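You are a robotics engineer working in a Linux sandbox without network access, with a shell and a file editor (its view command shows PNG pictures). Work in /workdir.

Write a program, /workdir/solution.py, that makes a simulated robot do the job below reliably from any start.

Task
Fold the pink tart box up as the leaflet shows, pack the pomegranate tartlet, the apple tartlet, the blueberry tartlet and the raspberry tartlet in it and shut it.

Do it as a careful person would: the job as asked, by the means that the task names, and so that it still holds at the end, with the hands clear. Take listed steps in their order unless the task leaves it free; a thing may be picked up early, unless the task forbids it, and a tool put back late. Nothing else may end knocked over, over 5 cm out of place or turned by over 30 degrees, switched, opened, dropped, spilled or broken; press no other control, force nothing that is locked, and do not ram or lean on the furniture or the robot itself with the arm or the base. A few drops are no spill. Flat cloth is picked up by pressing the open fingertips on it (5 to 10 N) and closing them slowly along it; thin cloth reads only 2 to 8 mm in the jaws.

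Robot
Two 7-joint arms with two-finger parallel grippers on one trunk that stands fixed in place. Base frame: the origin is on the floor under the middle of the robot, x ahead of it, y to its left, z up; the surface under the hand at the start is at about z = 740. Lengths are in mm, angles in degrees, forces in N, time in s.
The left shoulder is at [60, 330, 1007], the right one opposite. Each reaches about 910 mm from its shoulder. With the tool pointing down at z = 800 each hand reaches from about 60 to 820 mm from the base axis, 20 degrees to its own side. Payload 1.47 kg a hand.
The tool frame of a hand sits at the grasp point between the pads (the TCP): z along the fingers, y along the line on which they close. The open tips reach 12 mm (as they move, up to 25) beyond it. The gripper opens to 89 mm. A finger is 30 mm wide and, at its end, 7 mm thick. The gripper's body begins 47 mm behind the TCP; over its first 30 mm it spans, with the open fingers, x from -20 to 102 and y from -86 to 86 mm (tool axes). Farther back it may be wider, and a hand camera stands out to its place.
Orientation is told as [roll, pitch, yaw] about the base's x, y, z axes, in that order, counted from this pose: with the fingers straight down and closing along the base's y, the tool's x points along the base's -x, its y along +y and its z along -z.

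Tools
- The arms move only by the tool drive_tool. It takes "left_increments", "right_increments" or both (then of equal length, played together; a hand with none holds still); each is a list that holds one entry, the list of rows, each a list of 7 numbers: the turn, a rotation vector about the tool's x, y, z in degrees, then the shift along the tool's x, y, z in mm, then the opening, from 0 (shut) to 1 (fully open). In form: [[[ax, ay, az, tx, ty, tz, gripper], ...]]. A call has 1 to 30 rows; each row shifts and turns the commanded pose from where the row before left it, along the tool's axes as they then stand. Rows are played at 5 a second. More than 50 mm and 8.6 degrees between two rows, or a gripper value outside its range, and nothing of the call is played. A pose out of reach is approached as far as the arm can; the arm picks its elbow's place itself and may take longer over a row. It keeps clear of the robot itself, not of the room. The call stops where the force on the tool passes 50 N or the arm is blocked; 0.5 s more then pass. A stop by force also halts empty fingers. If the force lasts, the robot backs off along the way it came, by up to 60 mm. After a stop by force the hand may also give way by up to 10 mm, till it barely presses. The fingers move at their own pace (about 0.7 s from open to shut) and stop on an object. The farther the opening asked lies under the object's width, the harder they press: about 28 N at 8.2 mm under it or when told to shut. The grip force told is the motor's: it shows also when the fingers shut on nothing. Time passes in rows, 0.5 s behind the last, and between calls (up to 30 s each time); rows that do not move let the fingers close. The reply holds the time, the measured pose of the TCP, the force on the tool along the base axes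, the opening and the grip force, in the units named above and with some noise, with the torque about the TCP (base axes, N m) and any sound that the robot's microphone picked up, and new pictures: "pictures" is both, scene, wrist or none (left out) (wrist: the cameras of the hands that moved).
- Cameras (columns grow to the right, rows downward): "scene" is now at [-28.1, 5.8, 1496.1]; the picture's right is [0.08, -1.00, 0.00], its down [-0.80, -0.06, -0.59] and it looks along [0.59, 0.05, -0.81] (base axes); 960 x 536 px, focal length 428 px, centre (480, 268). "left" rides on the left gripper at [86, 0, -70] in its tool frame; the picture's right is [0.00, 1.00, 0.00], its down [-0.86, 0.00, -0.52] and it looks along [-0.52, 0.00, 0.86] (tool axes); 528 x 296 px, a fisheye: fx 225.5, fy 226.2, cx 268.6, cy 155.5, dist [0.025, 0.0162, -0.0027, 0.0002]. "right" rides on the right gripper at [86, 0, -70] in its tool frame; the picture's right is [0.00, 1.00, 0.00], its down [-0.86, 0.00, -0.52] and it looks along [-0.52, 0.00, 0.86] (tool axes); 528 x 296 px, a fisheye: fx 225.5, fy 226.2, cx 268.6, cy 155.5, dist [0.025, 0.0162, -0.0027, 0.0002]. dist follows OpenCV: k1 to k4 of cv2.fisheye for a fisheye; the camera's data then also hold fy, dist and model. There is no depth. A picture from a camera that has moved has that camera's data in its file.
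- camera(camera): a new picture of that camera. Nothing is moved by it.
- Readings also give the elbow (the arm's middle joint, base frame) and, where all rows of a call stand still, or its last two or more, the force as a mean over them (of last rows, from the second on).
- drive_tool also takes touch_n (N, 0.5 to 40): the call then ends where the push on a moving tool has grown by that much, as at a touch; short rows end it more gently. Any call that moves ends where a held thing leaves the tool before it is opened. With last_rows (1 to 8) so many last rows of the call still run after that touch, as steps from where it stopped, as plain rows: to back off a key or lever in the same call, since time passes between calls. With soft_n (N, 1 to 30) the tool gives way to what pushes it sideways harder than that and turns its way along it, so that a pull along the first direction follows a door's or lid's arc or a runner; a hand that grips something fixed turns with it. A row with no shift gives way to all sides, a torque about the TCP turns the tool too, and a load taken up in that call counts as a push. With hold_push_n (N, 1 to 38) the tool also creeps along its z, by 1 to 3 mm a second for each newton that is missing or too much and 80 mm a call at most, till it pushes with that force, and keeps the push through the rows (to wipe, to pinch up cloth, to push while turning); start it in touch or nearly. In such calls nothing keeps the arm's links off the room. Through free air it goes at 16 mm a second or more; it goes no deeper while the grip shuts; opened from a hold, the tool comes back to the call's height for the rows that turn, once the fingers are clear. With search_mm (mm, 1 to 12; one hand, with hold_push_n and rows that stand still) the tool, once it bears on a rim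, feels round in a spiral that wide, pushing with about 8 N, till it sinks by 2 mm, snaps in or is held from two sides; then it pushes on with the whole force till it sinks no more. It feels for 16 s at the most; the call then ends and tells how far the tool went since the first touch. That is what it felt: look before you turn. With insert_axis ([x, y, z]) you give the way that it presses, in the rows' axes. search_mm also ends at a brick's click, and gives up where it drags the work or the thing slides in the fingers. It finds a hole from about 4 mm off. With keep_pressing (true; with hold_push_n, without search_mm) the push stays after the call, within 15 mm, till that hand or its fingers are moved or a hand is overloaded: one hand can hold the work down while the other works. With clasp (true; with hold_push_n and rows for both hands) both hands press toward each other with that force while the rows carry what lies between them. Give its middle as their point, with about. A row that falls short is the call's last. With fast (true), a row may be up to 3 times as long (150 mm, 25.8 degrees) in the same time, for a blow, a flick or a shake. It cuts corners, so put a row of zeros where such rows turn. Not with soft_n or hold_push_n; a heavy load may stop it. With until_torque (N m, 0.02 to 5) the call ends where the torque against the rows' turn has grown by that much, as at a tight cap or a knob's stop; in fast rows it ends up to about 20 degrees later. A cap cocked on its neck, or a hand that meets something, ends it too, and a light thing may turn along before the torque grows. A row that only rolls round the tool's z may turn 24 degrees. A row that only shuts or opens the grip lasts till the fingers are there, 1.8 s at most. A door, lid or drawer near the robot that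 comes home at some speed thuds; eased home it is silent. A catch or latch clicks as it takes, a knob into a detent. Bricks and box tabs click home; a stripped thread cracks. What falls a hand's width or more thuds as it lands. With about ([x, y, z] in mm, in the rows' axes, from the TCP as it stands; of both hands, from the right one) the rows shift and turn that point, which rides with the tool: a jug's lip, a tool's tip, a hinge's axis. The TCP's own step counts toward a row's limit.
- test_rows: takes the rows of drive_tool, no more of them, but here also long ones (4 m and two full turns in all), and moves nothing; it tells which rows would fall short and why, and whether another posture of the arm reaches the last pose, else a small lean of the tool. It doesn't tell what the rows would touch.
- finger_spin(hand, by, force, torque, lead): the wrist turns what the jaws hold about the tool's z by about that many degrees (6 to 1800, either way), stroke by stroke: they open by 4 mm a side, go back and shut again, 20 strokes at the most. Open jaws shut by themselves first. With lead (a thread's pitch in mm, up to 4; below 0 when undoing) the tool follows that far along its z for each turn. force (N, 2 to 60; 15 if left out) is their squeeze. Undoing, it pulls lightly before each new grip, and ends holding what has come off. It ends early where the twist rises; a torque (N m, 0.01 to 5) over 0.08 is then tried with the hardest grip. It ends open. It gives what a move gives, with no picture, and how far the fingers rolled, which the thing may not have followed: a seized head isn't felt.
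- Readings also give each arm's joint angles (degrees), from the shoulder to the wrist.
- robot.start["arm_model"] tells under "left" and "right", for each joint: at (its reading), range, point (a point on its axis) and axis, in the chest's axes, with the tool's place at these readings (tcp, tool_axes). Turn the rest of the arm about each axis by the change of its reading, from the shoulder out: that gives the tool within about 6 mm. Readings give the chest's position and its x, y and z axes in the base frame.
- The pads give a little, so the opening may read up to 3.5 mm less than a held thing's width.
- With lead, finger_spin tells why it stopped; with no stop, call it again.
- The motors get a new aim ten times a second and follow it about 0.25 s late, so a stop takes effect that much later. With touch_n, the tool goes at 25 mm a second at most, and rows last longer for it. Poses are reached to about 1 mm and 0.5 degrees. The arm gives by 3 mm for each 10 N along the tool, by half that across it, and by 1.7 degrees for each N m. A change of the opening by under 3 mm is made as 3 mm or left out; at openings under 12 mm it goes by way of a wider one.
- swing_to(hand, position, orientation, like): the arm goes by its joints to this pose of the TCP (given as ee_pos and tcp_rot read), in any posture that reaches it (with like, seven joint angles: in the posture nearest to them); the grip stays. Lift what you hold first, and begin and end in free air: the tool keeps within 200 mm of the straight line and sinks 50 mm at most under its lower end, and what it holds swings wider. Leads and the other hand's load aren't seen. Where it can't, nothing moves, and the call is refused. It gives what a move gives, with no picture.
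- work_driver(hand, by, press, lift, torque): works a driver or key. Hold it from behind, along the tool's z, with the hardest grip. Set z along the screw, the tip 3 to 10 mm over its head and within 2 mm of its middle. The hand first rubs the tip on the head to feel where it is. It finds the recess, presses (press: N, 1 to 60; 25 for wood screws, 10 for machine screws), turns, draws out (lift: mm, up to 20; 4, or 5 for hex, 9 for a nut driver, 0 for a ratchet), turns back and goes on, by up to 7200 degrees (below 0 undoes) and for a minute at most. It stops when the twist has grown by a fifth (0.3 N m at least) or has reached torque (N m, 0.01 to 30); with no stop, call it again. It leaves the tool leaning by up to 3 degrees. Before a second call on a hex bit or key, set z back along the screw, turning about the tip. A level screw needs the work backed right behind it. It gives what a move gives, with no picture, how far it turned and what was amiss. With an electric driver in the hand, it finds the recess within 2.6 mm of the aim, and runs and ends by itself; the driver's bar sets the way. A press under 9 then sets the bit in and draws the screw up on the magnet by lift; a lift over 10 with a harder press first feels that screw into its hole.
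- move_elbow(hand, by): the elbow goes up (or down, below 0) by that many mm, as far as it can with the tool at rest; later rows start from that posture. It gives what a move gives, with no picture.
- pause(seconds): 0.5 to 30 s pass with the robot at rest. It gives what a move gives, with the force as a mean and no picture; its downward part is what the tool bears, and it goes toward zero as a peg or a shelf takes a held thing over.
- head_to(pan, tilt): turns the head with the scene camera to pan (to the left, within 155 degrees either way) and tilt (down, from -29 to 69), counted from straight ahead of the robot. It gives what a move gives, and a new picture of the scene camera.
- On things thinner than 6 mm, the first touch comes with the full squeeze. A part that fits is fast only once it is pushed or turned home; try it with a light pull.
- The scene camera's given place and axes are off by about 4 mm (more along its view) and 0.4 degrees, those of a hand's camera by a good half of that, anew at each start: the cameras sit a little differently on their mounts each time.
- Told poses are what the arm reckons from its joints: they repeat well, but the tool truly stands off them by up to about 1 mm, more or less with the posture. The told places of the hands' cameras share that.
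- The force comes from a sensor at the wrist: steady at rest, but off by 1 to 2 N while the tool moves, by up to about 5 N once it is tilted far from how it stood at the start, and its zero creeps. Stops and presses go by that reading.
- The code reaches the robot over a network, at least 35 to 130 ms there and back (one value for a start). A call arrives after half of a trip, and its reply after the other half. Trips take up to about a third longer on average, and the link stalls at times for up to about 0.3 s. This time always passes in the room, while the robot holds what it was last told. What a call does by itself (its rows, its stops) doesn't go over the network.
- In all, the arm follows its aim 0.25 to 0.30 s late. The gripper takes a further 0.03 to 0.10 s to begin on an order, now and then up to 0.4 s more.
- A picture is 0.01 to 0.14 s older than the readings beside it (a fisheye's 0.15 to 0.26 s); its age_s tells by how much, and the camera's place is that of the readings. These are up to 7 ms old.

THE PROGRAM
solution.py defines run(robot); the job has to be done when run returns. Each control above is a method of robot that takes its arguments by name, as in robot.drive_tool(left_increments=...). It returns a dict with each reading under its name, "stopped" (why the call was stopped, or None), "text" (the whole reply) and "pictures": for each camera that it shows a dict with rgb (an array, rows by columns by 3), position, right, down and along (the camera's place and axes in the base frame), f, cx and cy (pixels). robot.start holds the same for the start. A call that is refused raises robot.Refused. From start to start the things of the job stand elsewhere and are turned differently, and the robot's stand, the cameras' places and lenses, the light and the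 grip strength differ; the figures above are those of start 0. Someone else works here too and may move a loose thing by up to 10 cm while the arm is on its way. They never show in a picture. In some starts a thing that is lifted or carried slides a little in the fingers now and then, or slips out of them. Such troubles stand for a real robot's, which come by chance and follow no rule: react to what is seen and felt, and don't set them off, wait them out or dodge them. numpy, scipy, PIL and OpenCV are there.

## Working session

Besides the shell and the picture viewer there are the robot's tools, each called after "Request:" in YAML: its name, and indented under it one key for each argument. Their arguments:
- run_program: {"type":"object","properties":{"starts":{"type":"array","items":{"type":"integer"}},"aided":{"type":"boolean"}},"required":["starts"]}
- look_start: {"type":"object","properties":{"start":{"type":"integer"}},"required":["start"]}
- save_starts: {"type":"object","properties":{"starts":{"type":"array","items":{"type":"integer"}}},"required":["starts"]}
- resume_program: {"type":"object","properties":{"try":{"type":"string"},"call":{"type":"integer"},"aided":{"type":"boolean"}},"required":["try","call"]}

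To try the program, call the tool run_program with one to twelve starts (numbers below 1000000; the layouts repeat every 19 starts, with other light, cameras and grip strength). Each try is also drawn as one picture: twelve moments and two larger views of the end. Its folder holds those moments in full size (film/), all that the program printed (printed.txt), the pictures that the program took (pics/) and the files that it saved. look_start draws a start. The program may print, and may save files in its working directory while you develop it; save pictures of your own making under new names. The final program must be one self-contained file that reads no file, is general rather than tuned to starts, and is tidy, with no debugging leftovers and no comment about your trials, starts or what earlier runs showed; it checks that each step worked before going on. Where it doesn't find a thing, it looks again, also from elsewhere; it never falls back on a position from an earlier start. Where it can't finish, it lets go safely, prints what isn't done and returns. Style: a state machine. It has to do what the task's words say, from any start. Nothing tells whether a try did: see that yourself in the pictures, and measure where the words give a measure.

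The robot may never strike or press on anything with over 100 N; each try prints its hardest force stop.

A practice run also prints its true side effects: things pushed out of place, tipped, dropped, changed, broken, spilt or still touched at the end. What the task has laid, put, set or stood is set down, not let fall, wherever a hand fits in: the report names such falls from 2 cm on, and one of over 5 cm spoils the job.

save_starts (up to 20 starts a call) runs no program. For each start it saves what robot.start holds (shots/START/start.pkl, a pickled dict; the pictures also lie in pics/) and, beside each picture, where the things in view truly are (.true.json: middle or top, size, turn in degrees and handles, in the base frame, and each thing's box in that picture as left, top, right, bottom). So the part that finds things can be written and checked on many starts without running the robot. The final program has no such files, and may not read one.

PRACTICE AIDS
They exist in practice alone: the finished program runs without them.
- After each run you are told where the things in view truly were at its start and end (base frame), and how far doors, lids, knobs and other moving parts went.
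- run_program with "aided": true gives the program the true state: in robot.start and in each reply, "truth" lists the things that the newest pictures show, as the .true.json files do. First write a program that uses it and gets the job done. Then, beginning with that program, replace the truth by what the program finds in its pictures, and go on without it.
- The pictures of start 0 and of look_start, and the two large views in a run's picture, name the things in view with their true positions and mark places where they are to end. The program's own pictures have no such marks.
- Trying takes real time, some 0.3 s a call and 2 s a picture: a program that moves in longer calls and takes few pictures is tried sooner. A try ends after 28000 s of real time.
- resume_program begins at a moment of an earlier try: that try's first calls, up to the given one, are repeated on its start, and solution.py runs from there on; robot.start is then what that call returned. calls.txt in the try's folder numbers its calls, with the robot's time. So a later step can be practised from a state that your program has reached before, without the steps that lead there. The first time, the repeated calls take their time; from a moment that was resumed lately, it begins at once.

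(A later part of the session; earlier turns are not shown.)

Request:
run_program:
  starts: [19,26,24]
  aided: true

```text
start 19: the program ran to its end; ended at 413 s after 198 calls; force stops 1, the hardest at 57 N; side effects: none; picture: runs/029_start19/film.png
truly, at the start (base frame, mm): pink tart box middle [473.0, -86.0, 741.0], turned -3.0 degrees; pomegranate tartlet middle [685.0, 151.0, 761.0], turned -86.0 degrees; pink tart box inside top [473.0, -84.0, 743.0], turned -3.0 degrees; apple tartlet middle [692.0, 59.0, 761.0], turned -46.0 degrees; blueberry tartlet middle [699.0, -32.0, 761.0], turned -6.0 degrees; raspberry tartlet middle [706.0, -124.0, 761.0], turned 34.0 degrees; pink tart box right lid wing middle [587.0, 141.0, 741.0], turned to 0.0 degrees (shut 90.0, open 0.0); pink tart box lid middle [485.0, 143.0, 741.0], turned to 0.0 degrees (shut 90.0, open 0.0); pink tart box front wall middle [466.0, -203.0, 741.0], turned to -0.0 degrees (shut 90.0, open 0.0); pink tart box lid flap middle [491.0, 251.0, 741.0], turned to 0.0 degrees (shut 90.0, open 0.0); pink tart box back wall middle [479.0, 31.0, 741.0], turned to -0.0 degrees (shut 90.0, open 0.0); pink tart box wall top middle [465.0, -232.0, 741.0], turned to -0.0 degrees (shut 90.0, open 0.0); pink tart box right back ear middle [591.0, 25.0, 741.0], turned to 0.0 degrees (shut 90.0, open 0.0); pink tart box left front ear middle [354.0, -197.0, 741.0], turned to -0.0 degrees (shut 90.0, open 0.0); pink tart box inner wall middle [463.0, -260.0, 741.0], turned to 0.0 degrees (shut 90.0, open 0.0); lolly stick middle [570.0, 360.0, 795.0], turned -90.0 degrees
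truly, at the end (base frame, mm): pink tart box middle [438.0, -231.0, 742.0], turned -1.0 degrees; pomegranate tartlet middle [685.0, 151.0, 761.0], turned -86.0 degrees; pink tart box inside top [438.0, -229.0, 743.0], turned -1.0 degrees; apple tartlet middle [692.0, 59.0, 761.0], turned -46.0 degrees; blueberry tartlet middle [699.0, -32.0, 761.0], turned -6.0 degrees; raspberry tartlet middle [706.0, -124.0, 761.0], turned 34.0 degrees; lolly stick middle [570.0, 405.0, 795.0], turned -90.0 degrees; lolly stick middle [570.0, 360.0, 795.0], turned -90.0 degrees; stand post middle [570.0, 450.0, 793.0], turned -90.0 degrees; pink tart box wall top middle [436.0, -352.0, 785.0], turned to 57.1 degrees (shut 90.0, open 0.0); pink tart box inner wall middle [436.0, -328.0, 797.0], turned to 51.0 degrees (shut 90.0, open 0.0); lolly stick middle [620.0, 405.0, 795.0], turned -90.0 degrees; lolly stick middle [620.0, 360.0, 795.0], turned -90.0 degrees; yellow mould lid middle [488.0, 372.0, 750.0], turned -90.0 degrees; blue mould lid middle [488.0, 450.0, 750.0], turned -90.0 degrees; stand post middle [620.0, 450.0, 793.0], turned -90.0 degrees
truly, parts that move: pink tart box right lid wing turns from 90 (shut) to 0 (open) degrees: 0 at the start, 0 to 0 on the way, 0 at the end; pink tart box lid turns from 90 (shut) to 0 (open) degrees: 0 at the start, -0.1 to 0 on the way, 0 at the end; pink tart box front wall turns from 90 (shut) to 0 (open) degrees: -0 at the start, -0 to 90.5 on the way, 52.2 at the end; pink tart box lid flap turns from 90 (shut) to 0 (open) degrees: 0 at the start, 0 to 0 on the way, 0 at the end; pink tart box back wall turns from 90 (shut) to 0 (open) degrees: -0 at the start, -0 to 0.9 on the way, -0 at the end; pink tart box wall top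 turns from 90 (shut) to 0 (open) degrees: -0 at the start, -0 to 98.3 on the way, 57.1 at the end; pink tart box right back ear turns from 90 (shut) to 0 (open) degrees: 0 at the start, -43.8 to 158.8 on the way, 86.8 at the end; pink tart box left front ear turns from 90 (shut) to 0 (open) degrees: -0 at the start, -66.6 to 132.5 on the way, 88.5 at the end

start 26: the program ran to its end; ended at 477 s after 221 calls; force stops 2, the hardest at 50 N; side effects: none; picture: runs/029_start26/film.png
truly, at the start (base frame, mm): pink tart box middle [409.0, -185.0, 741.0], turned -5.0 degrees; pomegranate tartlet middle [598.0, -9.0, 761.0], turned -94.0 degrees; pink tart box inside top [409.0, -183.0, 743.0], turned -5.0 degrees; apple tartlet middle [592.0, -100.0, 761.0], turned -54.0 degrees; blueberry tartlet middle [587.0, -192.0, 761.0], turned -14.0 degrees; raspberry tartlet middle [581.0, -284.0, 761.0], turned 26.0 degrees; pink tart box lid middle [430.0, 43.0, 741.0], turned to 0.0 degrees (shut 90.0, open 0.0); pink tart box right lid wing middle [532.0, 37.0, 741.0], turned to 0.0 degrees (shut 90.0, open 0.0); pink tart box lid flap middle [440.0, 150.0, 741.0], turned to 0.0 degrees (shut 90.0, open 0.0); pink tart box left lid wing middle [329.0, 56.0, 741.0], turned to 0.0 degrees (shut 90.0, open 0.0); pink tart box back wall middle [420.0, -68.0, 741.0], turned to -0.0 degrees (shut 90.0, open 0.0); pink tart box right back ear middle [531.0, -79.0, 741.0], turned to 0.0 degrees (shut 90.0, open 0.0); lolly stick middle [470.0, 310.0, 795.0], turned -90.0 degrees; lolly stick middle [520.0, 310.0, 795.0], turned -90.0 degrees; pink tart box left back ear middle [308.0, -58.0, 741.0], turned to 0.0 degrees (shut 90.0, open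 0.0); pink tart box front wall middle [398.0, -302.0, 741.0], turned to -0.0 degrees (shut 90.0, open 0.0)
truly, at the end (base frame, mm): pink tart box middle [394.0, -284.0, 742.0], turned 4.0 degrees; pomegranate tartlet middle [598.0, -9.0, 761.0], turned -94.0 degrees; pink tart box inside top [393.0, -282.0, 743.0], turned 4.0 degrees; apple tartlet middle [592.0, -100.0, 761.0], turned -54.0 degrees; blueberry tartlet middle [587.0, -192.0, 761.0], turned -14.0 degrees; raspberry tartlet middle [581.0, -284.0, 761.0], turned 26.0 degrees; lolly stick middle [470.0, 355.0, 795.0], turned -90.0 degrees; lolly stick middle [520.0, 355.0, 795.0], turned -90.0 degrees; lolly stick middle [470.0, 310.0, 795.0], turned -90.0 degrees; stand post middle [470.0, 400.0, 793.0], turned -90.0 degrees; lolly stick middle [520.0, 310.0, 795.0], turned -90.0 degrees; stand post middle [520.0, 400.0, 793.0], turned -90.0 degrees; pink tart box inner wall middle [401.0, -381.0, 798.0], turned to 49.1 degrees (shut 90.0, open 0.0); pink tart box wall top middle [402.0, -405.0, 785.0], turned to 56.8 degrees (shut 90.0, open 0.0); pink tart box right front ear middle [458.0, -369.0, 768.0], turned to 87.5 degrees (shut 90.0, open 0.0); pink tart box front wall middle [401.0, -391.0, 762.0], turned to 52.0 degrees (shut 90.0, open 0.0)
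truly, parts that move: pink tart box lid turns from 90 (shut) to 0 (open) degrees: 0 at the start, 0 to 0 on the way, -0 at the end; pink tart box right lid wing turns from 90 (shut) to 0 (open) degrees: 0 at the start, 0 to 0 on the way, 0 at the end; pink tart box lid flap turns from 90 (shut) to 0 (open) degrees: 0 at the start, 0 to 0 on the way, 0 at the end; pink tart box left lid wing turns from 90 (shut) to 0 (open) degrees: 0 at the start, 0 to 0 on the way, 0 at the end; pink tart box back wall turns from 90 (shut) to 0 (open) degrees: -0 at the start, -0 to 1 on the way, 0 at the end; pink tart box right back ear turns from 90 (shut) to 0 (open) degrees: 0 at the start, -36.3 to 158.6 on the way, 86.6 at the end; pink tart box left back ear turns from 90 (shut) to 0 (open) degrees: 0 at the start, -74.2 to 159.8 on the way, 87.4 at the end; pink tart box front wall turns from 90 (shut) to 0 (open) degrees: -0 at the start, -0 to 90.5 on the way, 52 at the end

start 24: the program ran to its end; ended at 684 s after 330 calls; force stops 1, the hardest at 50 N; side effects: none; picture: runs/029_start24/film.png
truly, at the start (base frame, mm): pink tart box middle [338.0, 87.0, 741.0], turned 3.0 degrees; pomegranate tartlet middle [570.0, 182.0, 761.0], turned -90.0 degrees; pink tart box inside top [338.0, 89.0, 743.0], turned 3.0 degrees; apple tartlet middle [570.0, 90.0, 761.0], turned -50.0 degrees; blueberry tartlet middle [569.0, -2.0, 761.0], turned -10.0 degrees; raspberry tartlet middle [568.0, -94.0, 761.0], turned 30.0 degrees; pink tart box inner wall middle [346.0, -87.0, 741.0], turned to 0.0 degrees (shut 90.0, open 0.0); pink tart box right front ear middle [455.0, -25.0, 741.0], turned to -0.0 degrees (shut 90.0, open 0.0); pink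 tart box wall top middle [345.0, -59.0, 741.0], turned to -0.0 degrees (shut 90.0, open 0.0); pink tart box front wall middle [343.0, -30.0, 741.0], turned to -0.0 degrees (shut 90.0, open 0.0); pink tart box right lid wing middle [429.0, 324.0, 741.0], turned to 0.0 degrees (shut 90.0, open 0.0); lolly stick middle [470.0, 510.0, 795.0], turned -90.0 degrees; pink tart box right back ear middle [444.0, 209.0, 741.0], turned to 0.0 degrees (shut 90.0, open 0.0); lolly stick middle [520.0, 510.0, 795.0], turned -90.0 degrees; pink tart box lid middle [327.0, 316.0, 741.0], turned to 0.0 degrees (shut 90.0, open 0.0); tart board middle [569.0, 44.0, 744.0], turned -90.0 degrees
truly, at the end (base frame, mm): pink tart box middle [366.0, -42.0, 741.0], turned 0.0 degrees; pomegranate tartlet middle [330.0, -6.0, 756.0], turned -120.0 degrees; pink tart box inside top [366.0, -41.0, 743.0], turned 0.0 degrees; apple tartlet middle [402.0, -4.0, 756.0], turned -45.0 degrees; blueberry tartlet middle [332.0, -72.0, 756.0], turned 3.0 degrees; raspberry tartlet middle [402.0, -76.0, 756.0], turned -39.0 degrees; lolly stick middle [470.0, 510.0, 795.0], turned -90.0 degrees; lolly stick middle [520.0, 510.0, 795.0], turned -90.0 degrees; lolly stick middle [470.0, 555.0, 795.0], turned -90.0 degrees; lolly stick middle [520.0, 555.0, 795.0], turned -90.0 degrees; stand post middle [470.0, 600.0, 793.0], turned -90.0 degrees; stand post middle [520.0, 600.0, 793.0], turned -90.0 degrees; yellow mould lid middle [388.0, 522.0, 750.0], turned -90.0 degrees; drying block middle [495.0, 555.0, 753.0], turned -90.0 degrees; red mould lid middle [310.0, 522.0, 750.0], turned -90.0 degrees; blue mould lid middle [388.0, 600.0, 750.0], turned -90.0 degrees
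truly, parts that move: pink tart box inner wall turns from 90 (shut) to 0 (open) degrees: 0 at the start, 0 to 110 on the way, 93.2 at the end; pink tart box right front ear turns from 90 (shut) to 0 (open) degrees: -0 at the start, -59.6 to 156 on the way, 89.6 at the end; pink tart box wall top turns from 90 (shut) to 0 (open) degrees: -0 at the start, -0 to 98.1 on the way, 86 at the end; pink tart box front wall turns from 90 (shut) to 0 (open) degrees: -0 at the start, -0 to 90.5 on the way, 89.5 at the end; pink tart box right lid wing turns from 90 (shut) to 0 (open) degrees: 0 at the start, 0 to 136.7 on the way, 90 at the end; pink tart box right back ear turns from 90 (shut) to 0 (open) degrees: 0 at the start, -59.5 to 159.7 on the way, 89.5 at the end; pink tart box lid turns from 90 (shut) to 0 (open) degrees: 0 at the start, -2.8 to 92.3 on the way, 92.3 at the end; pink tart box back wall turns from 90 (shut) to 0 (open) degrees: -0 at the start, -0.1 to 90.5 on the way, 87.5 at the end
```

```bash
cd /workdir && cat > dev/s.sh <<'E'
#!/bin/bash
# summary of a run's log: states, looks, stops
cd /workdir; for d in runs/$1*; do echo $d; grep -v '^  #' $d/log.txt | sed 's/  */ /g' | awk '/^==/{printf "\n%s ",$0; next}{printf "|%s",$0}' | sed 's/== //; s/ tilt 0//g; s/\[ /[/g; s/ \]/]/g; s/box \[[^]]*\] [-0-9.]* //g' | cut -c1-${2:-230} | sed -n "${3:-1,\$}p"; echo; done
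E
chmod +x dev/s.sh; dev/s.sh 029_start24; grep ' j\[' runs/029_start24/log.txt | grep -v swing | cut -c1-250
```

```text
runs/029_start24

survey t0 #0 | corner [206.1 -204.5]
calibrate t8 #3 | err [1.7 4.8] -0.4| mount [3.92, 4.79, 4.17, 0.44, -0.01, -0.02]| corner [208.1 -196.5]
calibrate t19 #9 | err [-2. -2.6] -0.8| mount [-2.86, 3.64, -1.49, 0.77, -0.12, -0.05]| corner [208.1 -196.5]
calibrate t34 #17 
find_row t34 #17 | tartlets p[570.5 182.5 8.]e[0.5 0.5] r[567.6 -94.1 8.]e[-0.4 -0.1] b[569. -1.4 8.]e[0. 0.6] a[570.5 89.8 8.]e[0.5 -0.2] missing []
place_blank t44 #21 | err [-1.1 0.5] -0.4
place_blank t61 #31 | err [0.6 -2.5] -0.2
place_blank t77 #41 | err [1.2 -2.7] -0.7
start_sides t79 #43 | err [0.5 -3.3] -0.7| err [0.1 -4.3] 0.1 OVERRIDE
start_sides t104 #61 | err [-0. -2.5] -0.4| err [0.2 -3.5] 0.0| err [-3.8 -3.2] 0.0 NS=43/42 FS=42/43
start_sides t147 #81 
set_sides t147 #81 | err [-4.8 -3.2] 0.2 OVERRIDE FS=92/92 FFE=-34/-32 FBE=0/-32!
set_sides t168 #86 | err [-3.2 -2.8] 0.8 NS=97/94 NFE=-43/-38! NBE=62/-38!
set_sides t190 #91 
fold_front_ears t190 #91 | err [-1. -2.2] 0.0 NS=90/89 NFE=91/89
fold_front_ears t202 #95 | err [-0.1 -2.2] 0.8 FS=90/86 FFE=88/86
fold_front_ears t213 #99 
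fold_back_ears t213 #99 | err [0.4 -1.5] 0.6| err [0.4 -0.2] 0.6| err [1.1 -0.5] 0.6 NS=89/88 NBE=86/88
fold_back_ears t239 #113 | err [-0.5 -0.5] 0.1 FS=90/87 FBE=88/88
fold_back_ears t250 #117 
square_sides t250 #117 | err [0.3 -2.] 0.1| err [-0.6 -1.5] 0.5| err [-1. -1.7] -0.2 NS=93/92 FS=94/92
bend_front t277 #130 | err [-0.1 -5.7] -0.3 OVERRIDE front=49/48 top=58/52! inner=15/17
roll_front t290 #134 
lock_front t313 #146 | err [1.6 -1.2] 0.4 front=88/89
raise_back t327 #155 | err [-1.2 10.5] 0.3 OVERRIDE back=34 lid=2
lay_lid t352 #165 | err [1.5 -2.5] 0.6 back=1/5 lid=2
fold_flap t360 #168 | err [0.7 -0.3] -0.4 back=4/9! lid=7/-1! flap=61/63
fold_wings t391 #184 | err [-2.1 -0.2] 0.2 back=7/10 lid=-0/-1 FW=90/91
fold_wings t430 #203 | err [-2.2 -1.5] -0.2 back=6/8 lid=-0/-1 NW=90/92
fold_wings t469 #222 
open_lid t469 #222 | err [0.9 10.6] -0.1 OVERRIDE back=37 lid=5
pack t495 #232 | tartlets p[571.8 182. 8.]e[1.8 -0.] a[570.3 90.8 8.]e[0.3 0.8] missing ['b', 'r']| tartlets p[568.7 182.9 8.]e[-1.3 0.9] a[568.7 90.4 8.]e[-1.3 0.4] missing ['b', 'r']| tartlets p[329. -7.1 0.]e[-1. 0.9] missing [
pack t528 #251 | tartlets a[570.2 89.5 8.]e[0.2 -0.5] b[568.7 5.8 8.]e[-0.3 7.8] missing ['p', 'r']| tartlets a[570.1 89.2 8.]e[0.1 -0.8] missing ['p', 'b', 'r']| tartlets a[399.4 -6.9 0.]e[-0.6 -0.9] missing ['p', 'b', 'r']
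pack t559 #267 | tartlets r[570.2 -89.9 8.]e[2.2 4.1] b[568.7 -1.7 8.]e[-0.3 0.3] missing ['p', 'a']| tartlets b[567.1 -3.5 8.]e[-1.9 -1.5] missing ['p', 'a', 'r']| tartlets p[329. -10.8 0.]e[-1. -2.8] a[400.2 -7.7 0.]e[0.2 -1.7] 
pack t583 #282 | tartlets r[568.8 -94.5 8.]e[0.8 -0.5] missing ['p', 'a', 'b']| tartlets r[567.2 -94.8 8.]e[-0.8 -0.8] missing ['p', 'a', 'b']| tartlets p[328.4 -7.8 0.]e[-1.6 0.2] r[399.6 -77.5 0.]e[-0.4 0.5] missing ['a', 'b']
pack t610 #297 
shut_lid t610 #297 | err [-3. 113.1] 7.6 OVERRIDE|shut_lid: stopped in row 3 (right hand): the force on the tool passed its limit at 50 N (the readings are from after the stop); the commanded pose is now the measured one
recover t620 #302 | err [-5.1 120.] 2.4 OVERRIDE front=29/90! top=66/86! inner=61/93! back=153 lid=-118 flap=61/63 NS=98/91! NW=86 NFE=58/90! NBE=41 FS=90/90 FW=82 FFE=103/90! FBE=50
shut_lid t634 #311 | err [-4.7 117.9] 2.8 OVERRIDE
check_lid t676 #326 | err [-2.4 -0.2] 1.2 lid=91/92 FW=82/90
finish t678 #328 |The box is folded, packed and shut.|END {'NW': 90.9, 'FW': 90.0, 'lid': 92.3, 'flap': 87.3, 'back': 87.5, 'front': 89.5, 'top': 86.0, 'inner': 93.2, 'NS': 91.3, 'FS': 89.9, 'NBE': 89.5, 'FBE': 89.5, 'NFE': 89.6, 

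  #152 t324 drive R [ -1.1 -88.1  53.3] F[-5.4 -1.8 27.2] o0.0/21.6 j[-76, 14, 108, 150, -23, 37, 51] heard: click, click
  #248 t524 drive L [-34.4  32.6  10.9] F[ 0.4 -1.3 -0.2] o47.2/2.0 j[22, 12, 26, 145, -22, 15, 24] stopped in row 6 (left hand): the force on the tool changed by as much as was asked; the commanded pose now lies on the row's line, as far along as th
  #279 t580 drive R [-32.9 -33.2   9.8] F[ 0.3 -0.5  0.3] o47.2/2.0 j[-40, 14, 75, 155, -45, 16, 31] stopped in row 6 (right hand): the force on the tool changed by as much as was asked; the commanded pose now lies on the row's line, as far along as 
  #302 t620 drive L [ -0.  248.7  64.6] F[0.4 1.5 2.2] o0.0/16.0 j[7, 4, -20, 153, 64, 65, -64] stopped in row 3 (right hand): the force on the tool passed its limit at 50 N (the readings are from after the stop); the commanded pose is now the measur
```

```bash
cd /workdir && dev/s.sh 029_start19 330 '9,$'; dev/s.sh 029_start26 330 '9,$'; grep -h -B1 'passed its' runs/029_start{19,26}/log.txt | grep '^  #' | cut -c1-150; grep -B8 -A1 'passed its' runs/029_start24/log.txt | cut -c1-120 | head -12
```

```text
runs/029_start19
place_blank t63 #38 | err [0.1 -1.] 0.2
start_sides t65 #40 | err [0.9 -1.3] 0.0| err [-0.9 -4.] -0.4 OVERRIDE| err [0. -4.] 0.2 NS=40/44 FS=42/43
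start_sides t108 #60 
set_sides t108 #60 | err [-0. -3.8] 0.4 FS=88/89 FFE=-20/-20 FBE=62/-20!
set_sides t129 #65 | err [1.2 -4.2] 0.2 OVERRIDE NS=94/94 NFE=-40/-37 NBE=-34/-37
set_sides t150 #70 
fold_front_ears t150 #70 | err [0.2 -4.2] 0.2 OVERRIDE NS=89/89 NFE=91/88
fold_front_ears t161 #74 | err [1. -4.2] 0.4 OVERRIDE FS=87/86 FFE=90/86
fold_front_ears t172 #78 
fold_back_ears t172 #78 | err [0.8 -3.] 0.1| err [0.7 -1.] 0.5| err [-0.8 -0.3] 0.3 NS=90/88 NBE=85/84
fold_back_ears t197 #92 | err [-1.5 -0.8] -0.1 FS=84/84 FBE=87/87
fold_back_ears t209 #96 
square_sides t209 #96 | err [0. -1.5] -0.0| err [0.4 -3.5] 0.4| err [1.1 -3.3] 0.0 NS=92/92 FS=91/90
bend_front t237 #110 | err [1.4 -3.] 0.2 front=53/49 top=46/53! inner=18/15
roll_front t250 #114 |roll_front: stopped in row 18 (right hand): the held thing left the tool; the commanded pose is now the measured one
recover t260 #116 | err [1.4 0.5] 0.2 front=50/51 top=31/56! inner=57/26! back=4 lid=-6 flap=11 NS=91/92 NW=11 NFE=83/88! NBE=87 FS=91 FW=8 FFE=81/87! FBE=91
roll_front t275 #127 | err [2. 1.] 0.3| err [1.5 0.2] 0.0|roll_front: stopped in row 9 (right hand): the held thing left the tool; the commanded pose is now the measured one
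recover t300 #137 |recovering: stopped in row 3 (left hand): the force on the tool passed its limit at 57 N (the readings are from after the stop); the commanded pose is now the measured one| err [0.8 -1.8] -0.8 front=48/48 top=52/56 inner=32/26! back=4 lid=-8 flap=14 NS=92/92 NW=15 NFE=88/88 NBE=83 FS=91 FW=23 FFE=87/86 FBE=86
roll_front t314 #147 | err [1.4 -1.5] -0.4| err [1.7 -0.] -0.7|roll_front: stopped in row 2 (right hand): the held thing left the tool; the commanded pose is now the measured one
recover t342 #158 | err [1.1 -1.5] 0.3 front=51/52 top=57/57 inner=31/29 back=5 lid=-7 flap=6 NS=91/92 NW=7 NFE=98/88! NBE=86 FS=91 FW=8 FFE=99/87! FBE=87
roll_front t358 #169 | err [1.3 -1.5] 0.6| err [0.9 0.2] 0.2|roll_front: the front wall has not closed up
recover t390 #185 |recovering: stopped in row 3 (right hand): the held thing left the tool; the commanded pose is now the measured one| err [2. -0.5] 0.2 front=49/52 top=87/57! inner=46/51! back=5 lid=-9 flap=16 NS=90/91 NW=14 NFE=51/88! NBE=86 FS=92 FW=15 FFE=88/87 FBE=88
finish t408 #197 |Not done: stopped at "roll front"; packed: nothing.|END {'NW': 0.0, 'FW': 0.0, 'lid': 0.0, 'flap': 0.0, 'back': -0.0, 'front': 52.2, 'top': 57.1, 'inner': 51.0, 'NS': 91.4, 'FS': 89.8, 'NBE': 84.1, 'FBE': 86.8, 'NFE': 88.5, 'FFE': 87.2}

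runs/029_start26
place_blank t73 #41 | err [2.3 -2.3] -0.3
start_sides t75 #43 | err [2.9 -1.5] -0.2| err [2.7 -3.] -0.7| err [2.4 -2.5] -0.3 NS=43/43 FS=44/42
start_sides t119 #63 
set_sides t119 #63 | err [2.1 -2.] -0.3 FS=88/88 FFE=-16/-16 FBE=-27/-16!
set_sides t140 #68 |set_sides: stopped in row 19 (left hand): the force on the tool passed its limit at 50 N (the readings are from after the stop); the commanded pose is now the measured one
recover t145 #69 | err [4.2 -0.1] 0.1 OVERRIDE front=5/0! top=43 inner=-38 back=6 lid=-6 flap=-6 NS=71/73 NW=-4 NFE=-7/-6 NBE=-6 FS=90/88 FW=-7 FFE=-13 FBE=-16
set_sides t160 #78 | err [4.4 -0.2] 0.1 OVERRIDE top=43/-0 inner=-38/-0 back=6/0| err [4.1 -4.5] 0.4 OVERRIDE top=43/-0 inner=-38/-0 back=6/0| err [5.2 -3.6] -0.3 OVERRIDE top=43/-0 inner=-38/-0 back=6/0 NS=93/95 NFE=-48/-42! NBE=-41/-42
set_sides t207 #91 
fold_front_ears t207 #91 | err [4.2 -2.2] -0.2 OVERRIDE top=43/-0 inner=-38/-0 back=6/0 NS=89/90 NFE=88/86
fold_front_ears t219 #95 | err [4.8 -2.4] 0.0 OVERRIDE top=43/-0 inner=-38/-0 back=6/0 FS=87/84 FFE=90/88
fold_front_ears t232 #99 
fold_back_ears t232 #99 | err [4.1 -2.2] -0.3 OVERRIDE top=43/-0 inner=-38/-0 lid=-6/-0 flap=-6/0 FW=-7/0| err [5.8 -2.1] 0.0 OVERRIDE top=43/-0 inner=-38/-0 back=6/0 lid=-6/-0| err [5.4 -1.6] -0.1 OVERRIDE top=43/-0 inner=-38/-0 back=6/0 lid=-6/-0 NS=90/90 NBE=87/88
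fold_back_ears t257 #113 | err [5.6 -1.6] 0.0 OVERRIDE top=43/-0 inner=-38/-0 back=6/0 FS=86/83 FBE=88/87
fold_back_ears t268 #117 
square_sides t268 #117 | err [5.1 -1.4] -0.1 OVERRIDE top=43/-0 inner=-38/-0 back=6/-0| err [3.5 -2.7] -0.3 top=43/-0 inner=-38/-0 back=6/0 lid=-6/-0| err [4.1 -2.5] -0.3 OVERRIDE top=43/-0 inner=-38/-0 back=6/0 lid=-6/-0 NS=91/92 FS=91/89
bend_front t297 #131 | err [3.3 -3.5] -0.6 front=51/49 top=43/53! inner=24/14! back=6/0
roll_front t310 #135 |roll_front: stopped in row 18 (right hand): the held thing left the tool; the commanded pose is now the measured one
recover t320 #137 | err [1.8 -1.3] -0.4 front=55/51 top=28/56! inner=50/24! back=5 lid=-6 flap=-1 NS=91 NW=-1 NFE=89/88 NBE=88 FS=90 FW=-2 FFE=89 FBE=87
roll_front t335 #148 | err [3.8 -6.4] -0.2 OVERRIDE| err [3.1 -4.5] -0.6 OVERRIDE|roll_front: stopped in row 2 (right hand): the held thing left the tool; the commanded pose is now the measured one
recover t364 #160 | err [0.9 0.1] 0.4 front=48/52 top=75/57! inner=16/30! back=6 lid=-7 flap=-0 NS=93 NW=-3 NFE=47/88! NBE=89 FS=88 FW=1 FFE=91 FBE=90
roll_front t379 #171 | err [1.1 0.9] 0.4| err [1.1 2.1] 0.7|roll_front: the front wall has not closed up
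recover t413 #187 |recovering: stopped in row 3 (left hand): the force on the tool passed its limit at 50 N (the readings are from after the stop); the commanded pose is now the measured one| err [1.9 0.2] 0.1 front=51/52 top=35/57! inner=97/49! back=8 lid=-9 flap=-6 NS=92 NW=-7 NFE=86/88 NBE=89 FS=90 FW=-5 FFE=89 FBE=89
roll_front t431 #199 | err [3. -0.5] 0.2 back=8/-0| err [1.8 0.2] 0.2 back=8/0|roll_front: stopped in row 18 (right hand): the held thing left the tool; the commanded pose is now the measured one
recover t457 #209 | err [1.7 -0.9] -0.2 front=53/52 top=36/57! inner=93/49! back=5 lid=-4 flap=-11 NS=91 NW=-6 NFE=87/88 NBE=88 FS=89 FW=-14 FFE=88 FBE=86
finish t472 #220 |Not done: stopped at "roll front"; packed: nothing.|END {'NW': 0.0, 'FW': 0.0, 'lid': -0.0, 'flap': 0.0, 'back': 0.0, 'front': 52.0, 'top': 56.8, 'inner': 49.1, 'NS': 90.7, 'FS': 88.8, 'NBE': 87.4, 'FBE': 86.6, 'NFE': 87.9, 'FFE': 87.5}

  #138 t301 drive R [  0.5 -77.6  64.2] F[-0.7  0.1  2.6] o24.1/0.1 j[14, -2, -18, 145, 22, 39, -20] stopped in row 3 (left hand): the force on the to
  #69 t145 drive R [-73.  -52.9  28.8] F[-1.8  2.1  7.2] o0.0/21.0 j[-26, -8, 13, 158, 20, 47, -26] stopped in row 19 (left hand): the force on the to
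  #188 t415 drive R [ -0.9 -88.3  17.7] F[0.1 3.6 0.6] o18.0/6.6
  #189 t416 drive R [ -0.9 -88.4  32.1] F[-2.1  1.   5.8] o15.9/3.2 j[21, -4, -28, 154, -4, 30, -8] stopped in row 3 (left hand): the force on the too
  #296 t610 drive R [ 36.  -36.7 143.9] F[ 0.2 -0.6  0.2] o78.1/0.0
   tartlets p[328.4  -7.8   0. ]e[-1.6  0.2] r[399.6 -77.5   0. ]e[-0.4  0.5] missing ['a', 'b']
== pack t610 #297
== shut_lid t610 #297
  #298 t613 drive R [  17.2 -101.3  196.8] F[-0.1 -0.3  0.3] o0.0/21.8
   box [361.   72.1] 7.6 err [ -3.  113.1] 7.6 tilt 0 OVERRIDE
  #300 t616 drive R [  -0.4 -100.1   38.2] F[ 0.1 -0.3  0.2] o0.0/21.8
  #301 t619 drive L [  0.8 280.   75.8] F[ 0.7 -1.2 -0.2] o0.0/15.7
  #302 t620 drive L [ -0.  248.7  64.6] F[0.4 1.5 2.2] o0.0/16.0 j[7, 4, -20, 153, 64, 65, -64] stopped in row 3 (right 
shut_lid: stopped in row 3 (right hand): the force on the tool passed its limit at 50 N (the readings are from after the
== recover t620 #302
```

```bash
cd /workdir && ls runs/029_start24; sed -n '299,303p' runs/029_start24/calls.txt | cut -c1-400; sed -n '66,70p' runs/029_start26/calls.txt | cut -c1-400; grep -h 'passed its' runs/029_start{24,26,19}/log.txt | grep '^  #' | cut -c100-400; grep -l 'passed its\|the force on' runs/0[012]*/calls.txt | wc -l
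```

```text
calls.txt
film
film.png
log.txt
looks.pkl
pics
printed.txt
solution.py
299 613.1 s camera
300 615.8 s drive_tool
301 619.3 s drive_tool
302 620.5 s drive_tool
303 621.8 s drive_tool
66 138.1 s drive_tool
67 140.2 s drive_tool
68 140.2 s camera
69 145.1 s drive_tool
70 146.4 s drive_tool
pped in row 3 (right hand): the force on the tool passed its limit at 50 N (the readings are from after the stop); the commanded pose is now the measured one
 stopped in row 19 (left hand): the force on the tool passed its limit at 50 N (the readings are from after the stop); the commanded pose is now the measured one
 stopped in row 3 (left hand): the force on the tool passed its limit at 50 N (the readings are from after the stop); the commanded pose is now the measured one
] stopped in row 3 (left hand): the force on the tool passed its limit at 57 N (the readings are from after the stop); the commanded pose is now the measured one
0
```

```bash
cd /workdir; grep -h -B3 -A3 'force on the tool passed\|passed its' runs/0{13,15,16,19,20,21,22}*/log.txt runs/0{13,15}*/printed.txt 2>/dev/null | cut -c1-200 | head -30; grep -n -A4 '#136\|#187' runs/029_start19/log.txt runs/029_start26/log.txt | grep -v 'box \[' | cut -c18-190 | sed -n '1,6p;13,30p'
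```

```text
log.txt:162:  #136 t297 drive R [ -0.2 -58.8  70.2] F[-0.2 -3.6  1.7] o88.7/0.2
log.txt-163-  #137 t300 drive R [  0.4 -70.6  41.5] F[ 0.4 -2.3 -0.1] o45.2/1.9 j[16, 2, -17, 146, 25, 35, -22] stopped in row 9 (right hand): the held thing left the tool; 
log.txt-164-roll_front: stopped in row 9 (right hand): the held thing left the tool; the commanded pose is now the measured one
log.txt-165-== recover t300 #137
log.txt-166-  #138 t301 drive R [  0.5 -77.6  64.2] F[-0.7  0.1  2.6] o24.1/0.1 j[14, -2, -18, 145, 22, 39, -20] stopped in row 3 (left hand): the force on the tool passed i

log.txt:162:  #136 t315 drive R [  0.3 -56.7  70.3] F[ 0.1 -2.2  0. ] o88.8/0.4
log.txt-163-  #137 t320 drive R [  1.4 -76.7  23.4] F[ 1.2 -0.4  0.3] o26.1/2.9 j[-14, -1, 7, 153, 3, 28, -14] stopped in row 18 (right hand): the held thing left the tool; 
log.txt-164-roll_front: stopped in row 18 (right hand): the held thing left the tool; the commanded pose is now the measured one
log.txt-165-== recover t320 #137
log.txt-166-  #138 t321 drive R [  1.4 -77.2  24. ] F[0.8 2.  1.9] o37.2/1.1

log.txt:219:  #187 t413 drive R [ -0.2 -88.5  18.1] F[ 1.4  0.5 -0.6] o16.5/20.9
log.txt-220-roll_front: the front wall has not closed up
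log.txt:221:== recover t413 #187
log.txt-222-  #188 t415 drive R [ -0.9 -88.3  17.7] F[0.1 3.6 0.6] o18.0/6.6
log.txt-223-  #189 t416 drive R [ -0.9 -88.4  32.1] F[-2.1  1.   5.8] o15.9/3.2 j[21, -4, -28, 154, -4, 30, -8] stopped in row 3 (left hand): the force on the tool passed it
log.txt-224-recovering: stopped in row 3 (left hand): the force on the tool passed its limit at 50 N (the readings are from after the stop); the commanded pose is now the me
log.txt-225-  #190 t417 drive R [ -1.9 -88.3  30.5] F[0.1 1.3 1.7] o26.7/0.1
```

```bash
cd /workdir; ls; wc -l src/*.py dev/*.py; cat src/a_base.py
```

```text
__pycache__
dev
pics
runs
shots
solution.py
src
start0
v
   204 src/a_base.py
   263 src/b_vision.py
   619 src/c_job.py
    62 dev/aid.py
    20 dev/e1.py
    13 dev/e10.py
    22 dev/e11.py
    40 dev/e12.py
    33 dev/e13.py
    43 dev/e14.py
    47 dev/e15.py
    69 dev/e16.py
    17 dev/e2.py
    20 dev/e3.py
    23 dev/e4.py
    21 dev/e5.py
    25 dev/e6.py
    19 dev/e7.py
    30 dev/e8.py
    40 dev/e9.py
    37 dev/hook.py
   183 dev/lib.py
    46 dev/mock.py
    15 dev/mockaid.py
    22 dev/sheet.py
    41 dev/sk.py
     3 dev/stub.py
    44 dev/t1.py
    11 dev/t2.py
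    11 dev/t3.py
     9 dev/t4.py
    17 dev/t5.py
     8 dev/t6.py
    10 dev/t7.py
    16 dev/vt1.py
    19 dev/vt2.py
    37 dev/x1.py
  2159 total
"""Fold the pink tart box, pack the four tartlets and shut it.

The job is a state machine (see Job). Before each step the box is measured, by fitting a drawing
of it to a picture, and the next step is chosen from what is still unfolded.

Box frame: origin under the middle of the base, X away from the robot, Y toward the lid, Z up.
Lengths are in mm, angles in degrees, forces in N.
"""
import contextlib
import itertools
from collections import Counter, namedtuple

import cv2
import numpy as np
from scipy.optimize import least_squares
from scipy.spatial.transform import Rotation

TABLE = 740.0
LEFT, RIGHT = 'left', 'right'
NEAR, FAR = -1, 1
SHOULDER = {LEFT: (60, 330, 1007), RIGHT: (60, -330, 1007)}
OPEN = 88.9
CAMERA = (86, 0, -70)  # in the tool frame
X, Y, Z = np.eye(3)


class Mishap(Exception):
    """A move or a step did not go as planned."""


# ---------------------------------------------------------------- geometry

Aim = namedtuple('Aim', 'position axes opening')
DOWN = np.diag([-1.0, 1.0, -1.0])


def vec(*values):
    return np.array(values, float)


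def cos_sin(angle):
    return np.cos(np.radians(angle)), np.sin(np.radians(angle))


def turn(axis, angle):
    """Matrix of a turn about 'x', 'y', 'z' or a unit vector."""
    axis = np.eye(3)['xyz'.index(axis)] if isinstance(axis, str) else axis
    return cv2.Rodrigues(axis * np.radians(angle))[0]


def tool(lean=0.0, tip_out=0.0, heading=0.0):
    """Tool axes with the fingers down and the camera toward +X, the fingers then swung toward
    +Y by lean and toward +X by tip_out, and all of it turned about Z by heading."""
    return turn('z', heading) @ turn('y', -tip_out) @ turn('x', lean) @ np.diag([1.0, -1.0, -1.0])


def tip_length(opening):
    """How far the fingertips reach beyond the TCP."""
    return np.sqrt(55 ** 2 - (opening / 2 - 9) ** 2) - 30.04


class Frame:
    """A frame that stands on the table."""

    def __init__(self, x, y, yaw=0.0):
        self.origin, self.axes, self.yaw = vec(x, y, TABLE), turn('z', yaw), yaw

    def point(self, local):
        return self.origin + np.asarray(local, float) @ self.axes.T

    def local(self, point):
        return (np.asarray(point, float) - self.origin) @ self.axes

    def aim(self, place, axes, opening=0.0, offset=(0, 0, 0)):
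        """Puts the point at offset (tool axes, from the middle of the fingertips) at place."""
        axes = self.axes @ axes
        return Aim(self.point(place) - axes @ (vec(*offset) + vec(0, 0, tip_length(opening))), axes, opening)

    def against(self, axes, hinge, flat, folded, angle, radius):
        """Shut fingers on the outside of a panel that has turned by angle from flat toward folded."""
        c, s = cos_sin(angle)
        along, outward = c * flat + s * folded, s * flat - c * folded
        corner = np.clip(outward @ axes / 0.3, -1, 1) * vec(15, 6.5, 0)
        return self.aim(vec(*hinge) + radius * along + 1.5 * outward + axes @ corner, axes)

    def pitched(self, angle):
        """This frame tipped up about the foot of the front wall."""
        frame, foot = Frame(0, 0, self.yaw), vec(0, -93, 0)
        frame.axes = self.axes @ turn('x', angle)
        frame.origin = self.point(foot) - frame.axes @ foot
        return frame


# ---------------------------------------------------------------- arms

class Arms:
    """Moves of both hands through absolute aims, on top of the robot's incremental rows."""

    def __init__(self, robot):
        self.robot, self.reading = robot, dict(robot.start)
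        self.aim = {hand: self.measured(hand) for hand in (LEFT, RIGHT)}
        self.clicks = 0

    def call(self, control, **arguments):
        try:
            reply = getattr(self.robot, control)(**arguments)
        except self.robot.Refused as refusal:
            raise Mishap(f'{control} was refused: {refusal}') from refusal
        self.reading.update(reply)
        self.clicks += sum(line.count('click') for line in reply['text'].splitlines() if line.startswith('heard'))
        return reply

    def measured(self, hand):
        axes = Rotation.from_euler('xyz', self.reading[hand + '_tcp_rot'], degrees=True).as_matrix() @ DOWN
        return Aim(vec(*self.reading[hand + '_ee_pos']), axes, float(np.clip(self.opening(hand), 0, OPEN)))

    def opening(self, hand):
        return self.reading[hand + '_opening']

    def squeeze(self, hand):
        return self.reading[hand + '_finger_force']

    def tip(self, hand):
        position, axes, opening = self.measured(hand)
        return position + axes[:, 2] * tip_length(opening)

    def sync(self, hand):
        self.aim[hand] = self.measured(hand)._replace(opening=self.aim[hand].opening)

    def subdivide(self, hand, way, step):
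        aims = [self.aim[hand]]
        for goal in way:
            start = aims[-1]
            shift = goal.position - start.position
            twist = Rotation.from_matrix(start.axes.T @ goal.axes).as_rotvec()
            count = int(max(np.linalg.norm(shift) / step, np.degrees(np.linalg.norm(twist)) / 8.3)) + 1
            aims += [Aim(start.position + shift * k, start.axes @ Rotation.from_rotvec(twist * k).as_matrix(),
                         goal.opening) for k in np.arange(1, count + 1) / count]
        return aims[1:]

    def rows(self, hand, aims):
        rows = []
        for start, goal in zip([self.aim[hand]] + aims, aims):
            twist = np.degrees(Rotation.from_matrix(start.axes.T @ goal.axes).as_rotvec())
            rows.append([*twist.tolist(), *((goal.position - start.position) @ start.axes).tolist(),
                         float(goal.opening / OPEN)])
        return rows

    def move_together(self, ways, step=40.0, **options):
        """Plays a way for each hand. Only a stop that was asked for (touch_n) is no mishap."""
        paths = {hand: self.subdivide(hand, way, step) for hand, way in ways.items()}
        length = max(map(len, paths.values()))
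        for first in range(0, length, 30):
            parts = {hand: (path + path[-1:] * (length - len(path)))[first:first + 30] for hand, path in paths.items()}
            rows = {hand + '_increments': [self.rows(hand, part)] for hand, part in parts.items()}
            reply = self.call('drive_tool', **rows, **options)
            trouble = reply['stopped'] or next((s for s in reply['text'].splitlines() if 'out of reach' in s), None)
            for hand, part in parts.items():
                self.aim[hand] = part[-1]
                if trouble or 'hold_push_n' in options:
                    self.sync(hand)
            if trouble and 'as was asked' in trouble:
                break
            if trouble:
                raise Mishap(trouble)
        return reply

    def move(self, hand, way, **options):
        return self.move_together({hand: way}, **options)

    def swing(self, hand, aim, like):
        orientation = Rotation.from_matrix(aim.axes @ DOWN).as_euler('xyz', degrees=True)
        reply = self.call('swing_to', hand=hand, position=aim.position.tolist(), orientation=orientation.tolist(),
                          like=[float(angle) for angle in like])
        self.sync(hand)
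        if reply['stopped']:
            raise Mishap(reply['stopped'])

    def press(self, hand, aim, force):
        """Bears down from just above aim and keeps doing so while the other hand works."""
        self.move(hand, [aim._replace(position=aim.position + vec(0, 0, 3))])
        # The arm yields away from its shoulder under load; pressing a little toward it cancels that.
        home = (SHOULDER[hand] - aim.position) * vec(1, 1, 0)
        way = (0.3 * home / np.linalg.norm(home) - vec(0, 0, 1)) @ aim.axes
        self.move(hand, [self.aim[hand]] * 8, hold_push_n=force, keep_pressing=True,
                  insert_axis=(way / np.linalg.norm(way)).tolist())

    def lift(self, hand, height):
        """Straight up. After a press the robot's own aim lies deeper than the tool, hence the sync."""
        above = self.aim[hand]._replace(position=self.aim[hand].position + vec(0, 0, height))
        self.move(hand, [above, above])
        self.sync(hand)

    def set_opening(self, hand, opening, rows=3):
        self.move(hand, [self.aim[hand]._replace(opening=opening)] * rows)

    def wait(self, seconds):
        self.call('pause', seconds=float(seconds))

    def picture(self, camera, control='camera', **arguments):
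        """A new picture, with the places of the hands that may show in it."""
        picture = self.call(control, **(arguments or {'camera': camera}))['pictures'][camera]
        return dict(picture, position=vec(*picture['position']), hands=[*map(self.measured, (LEFT, RIGHT))])
```

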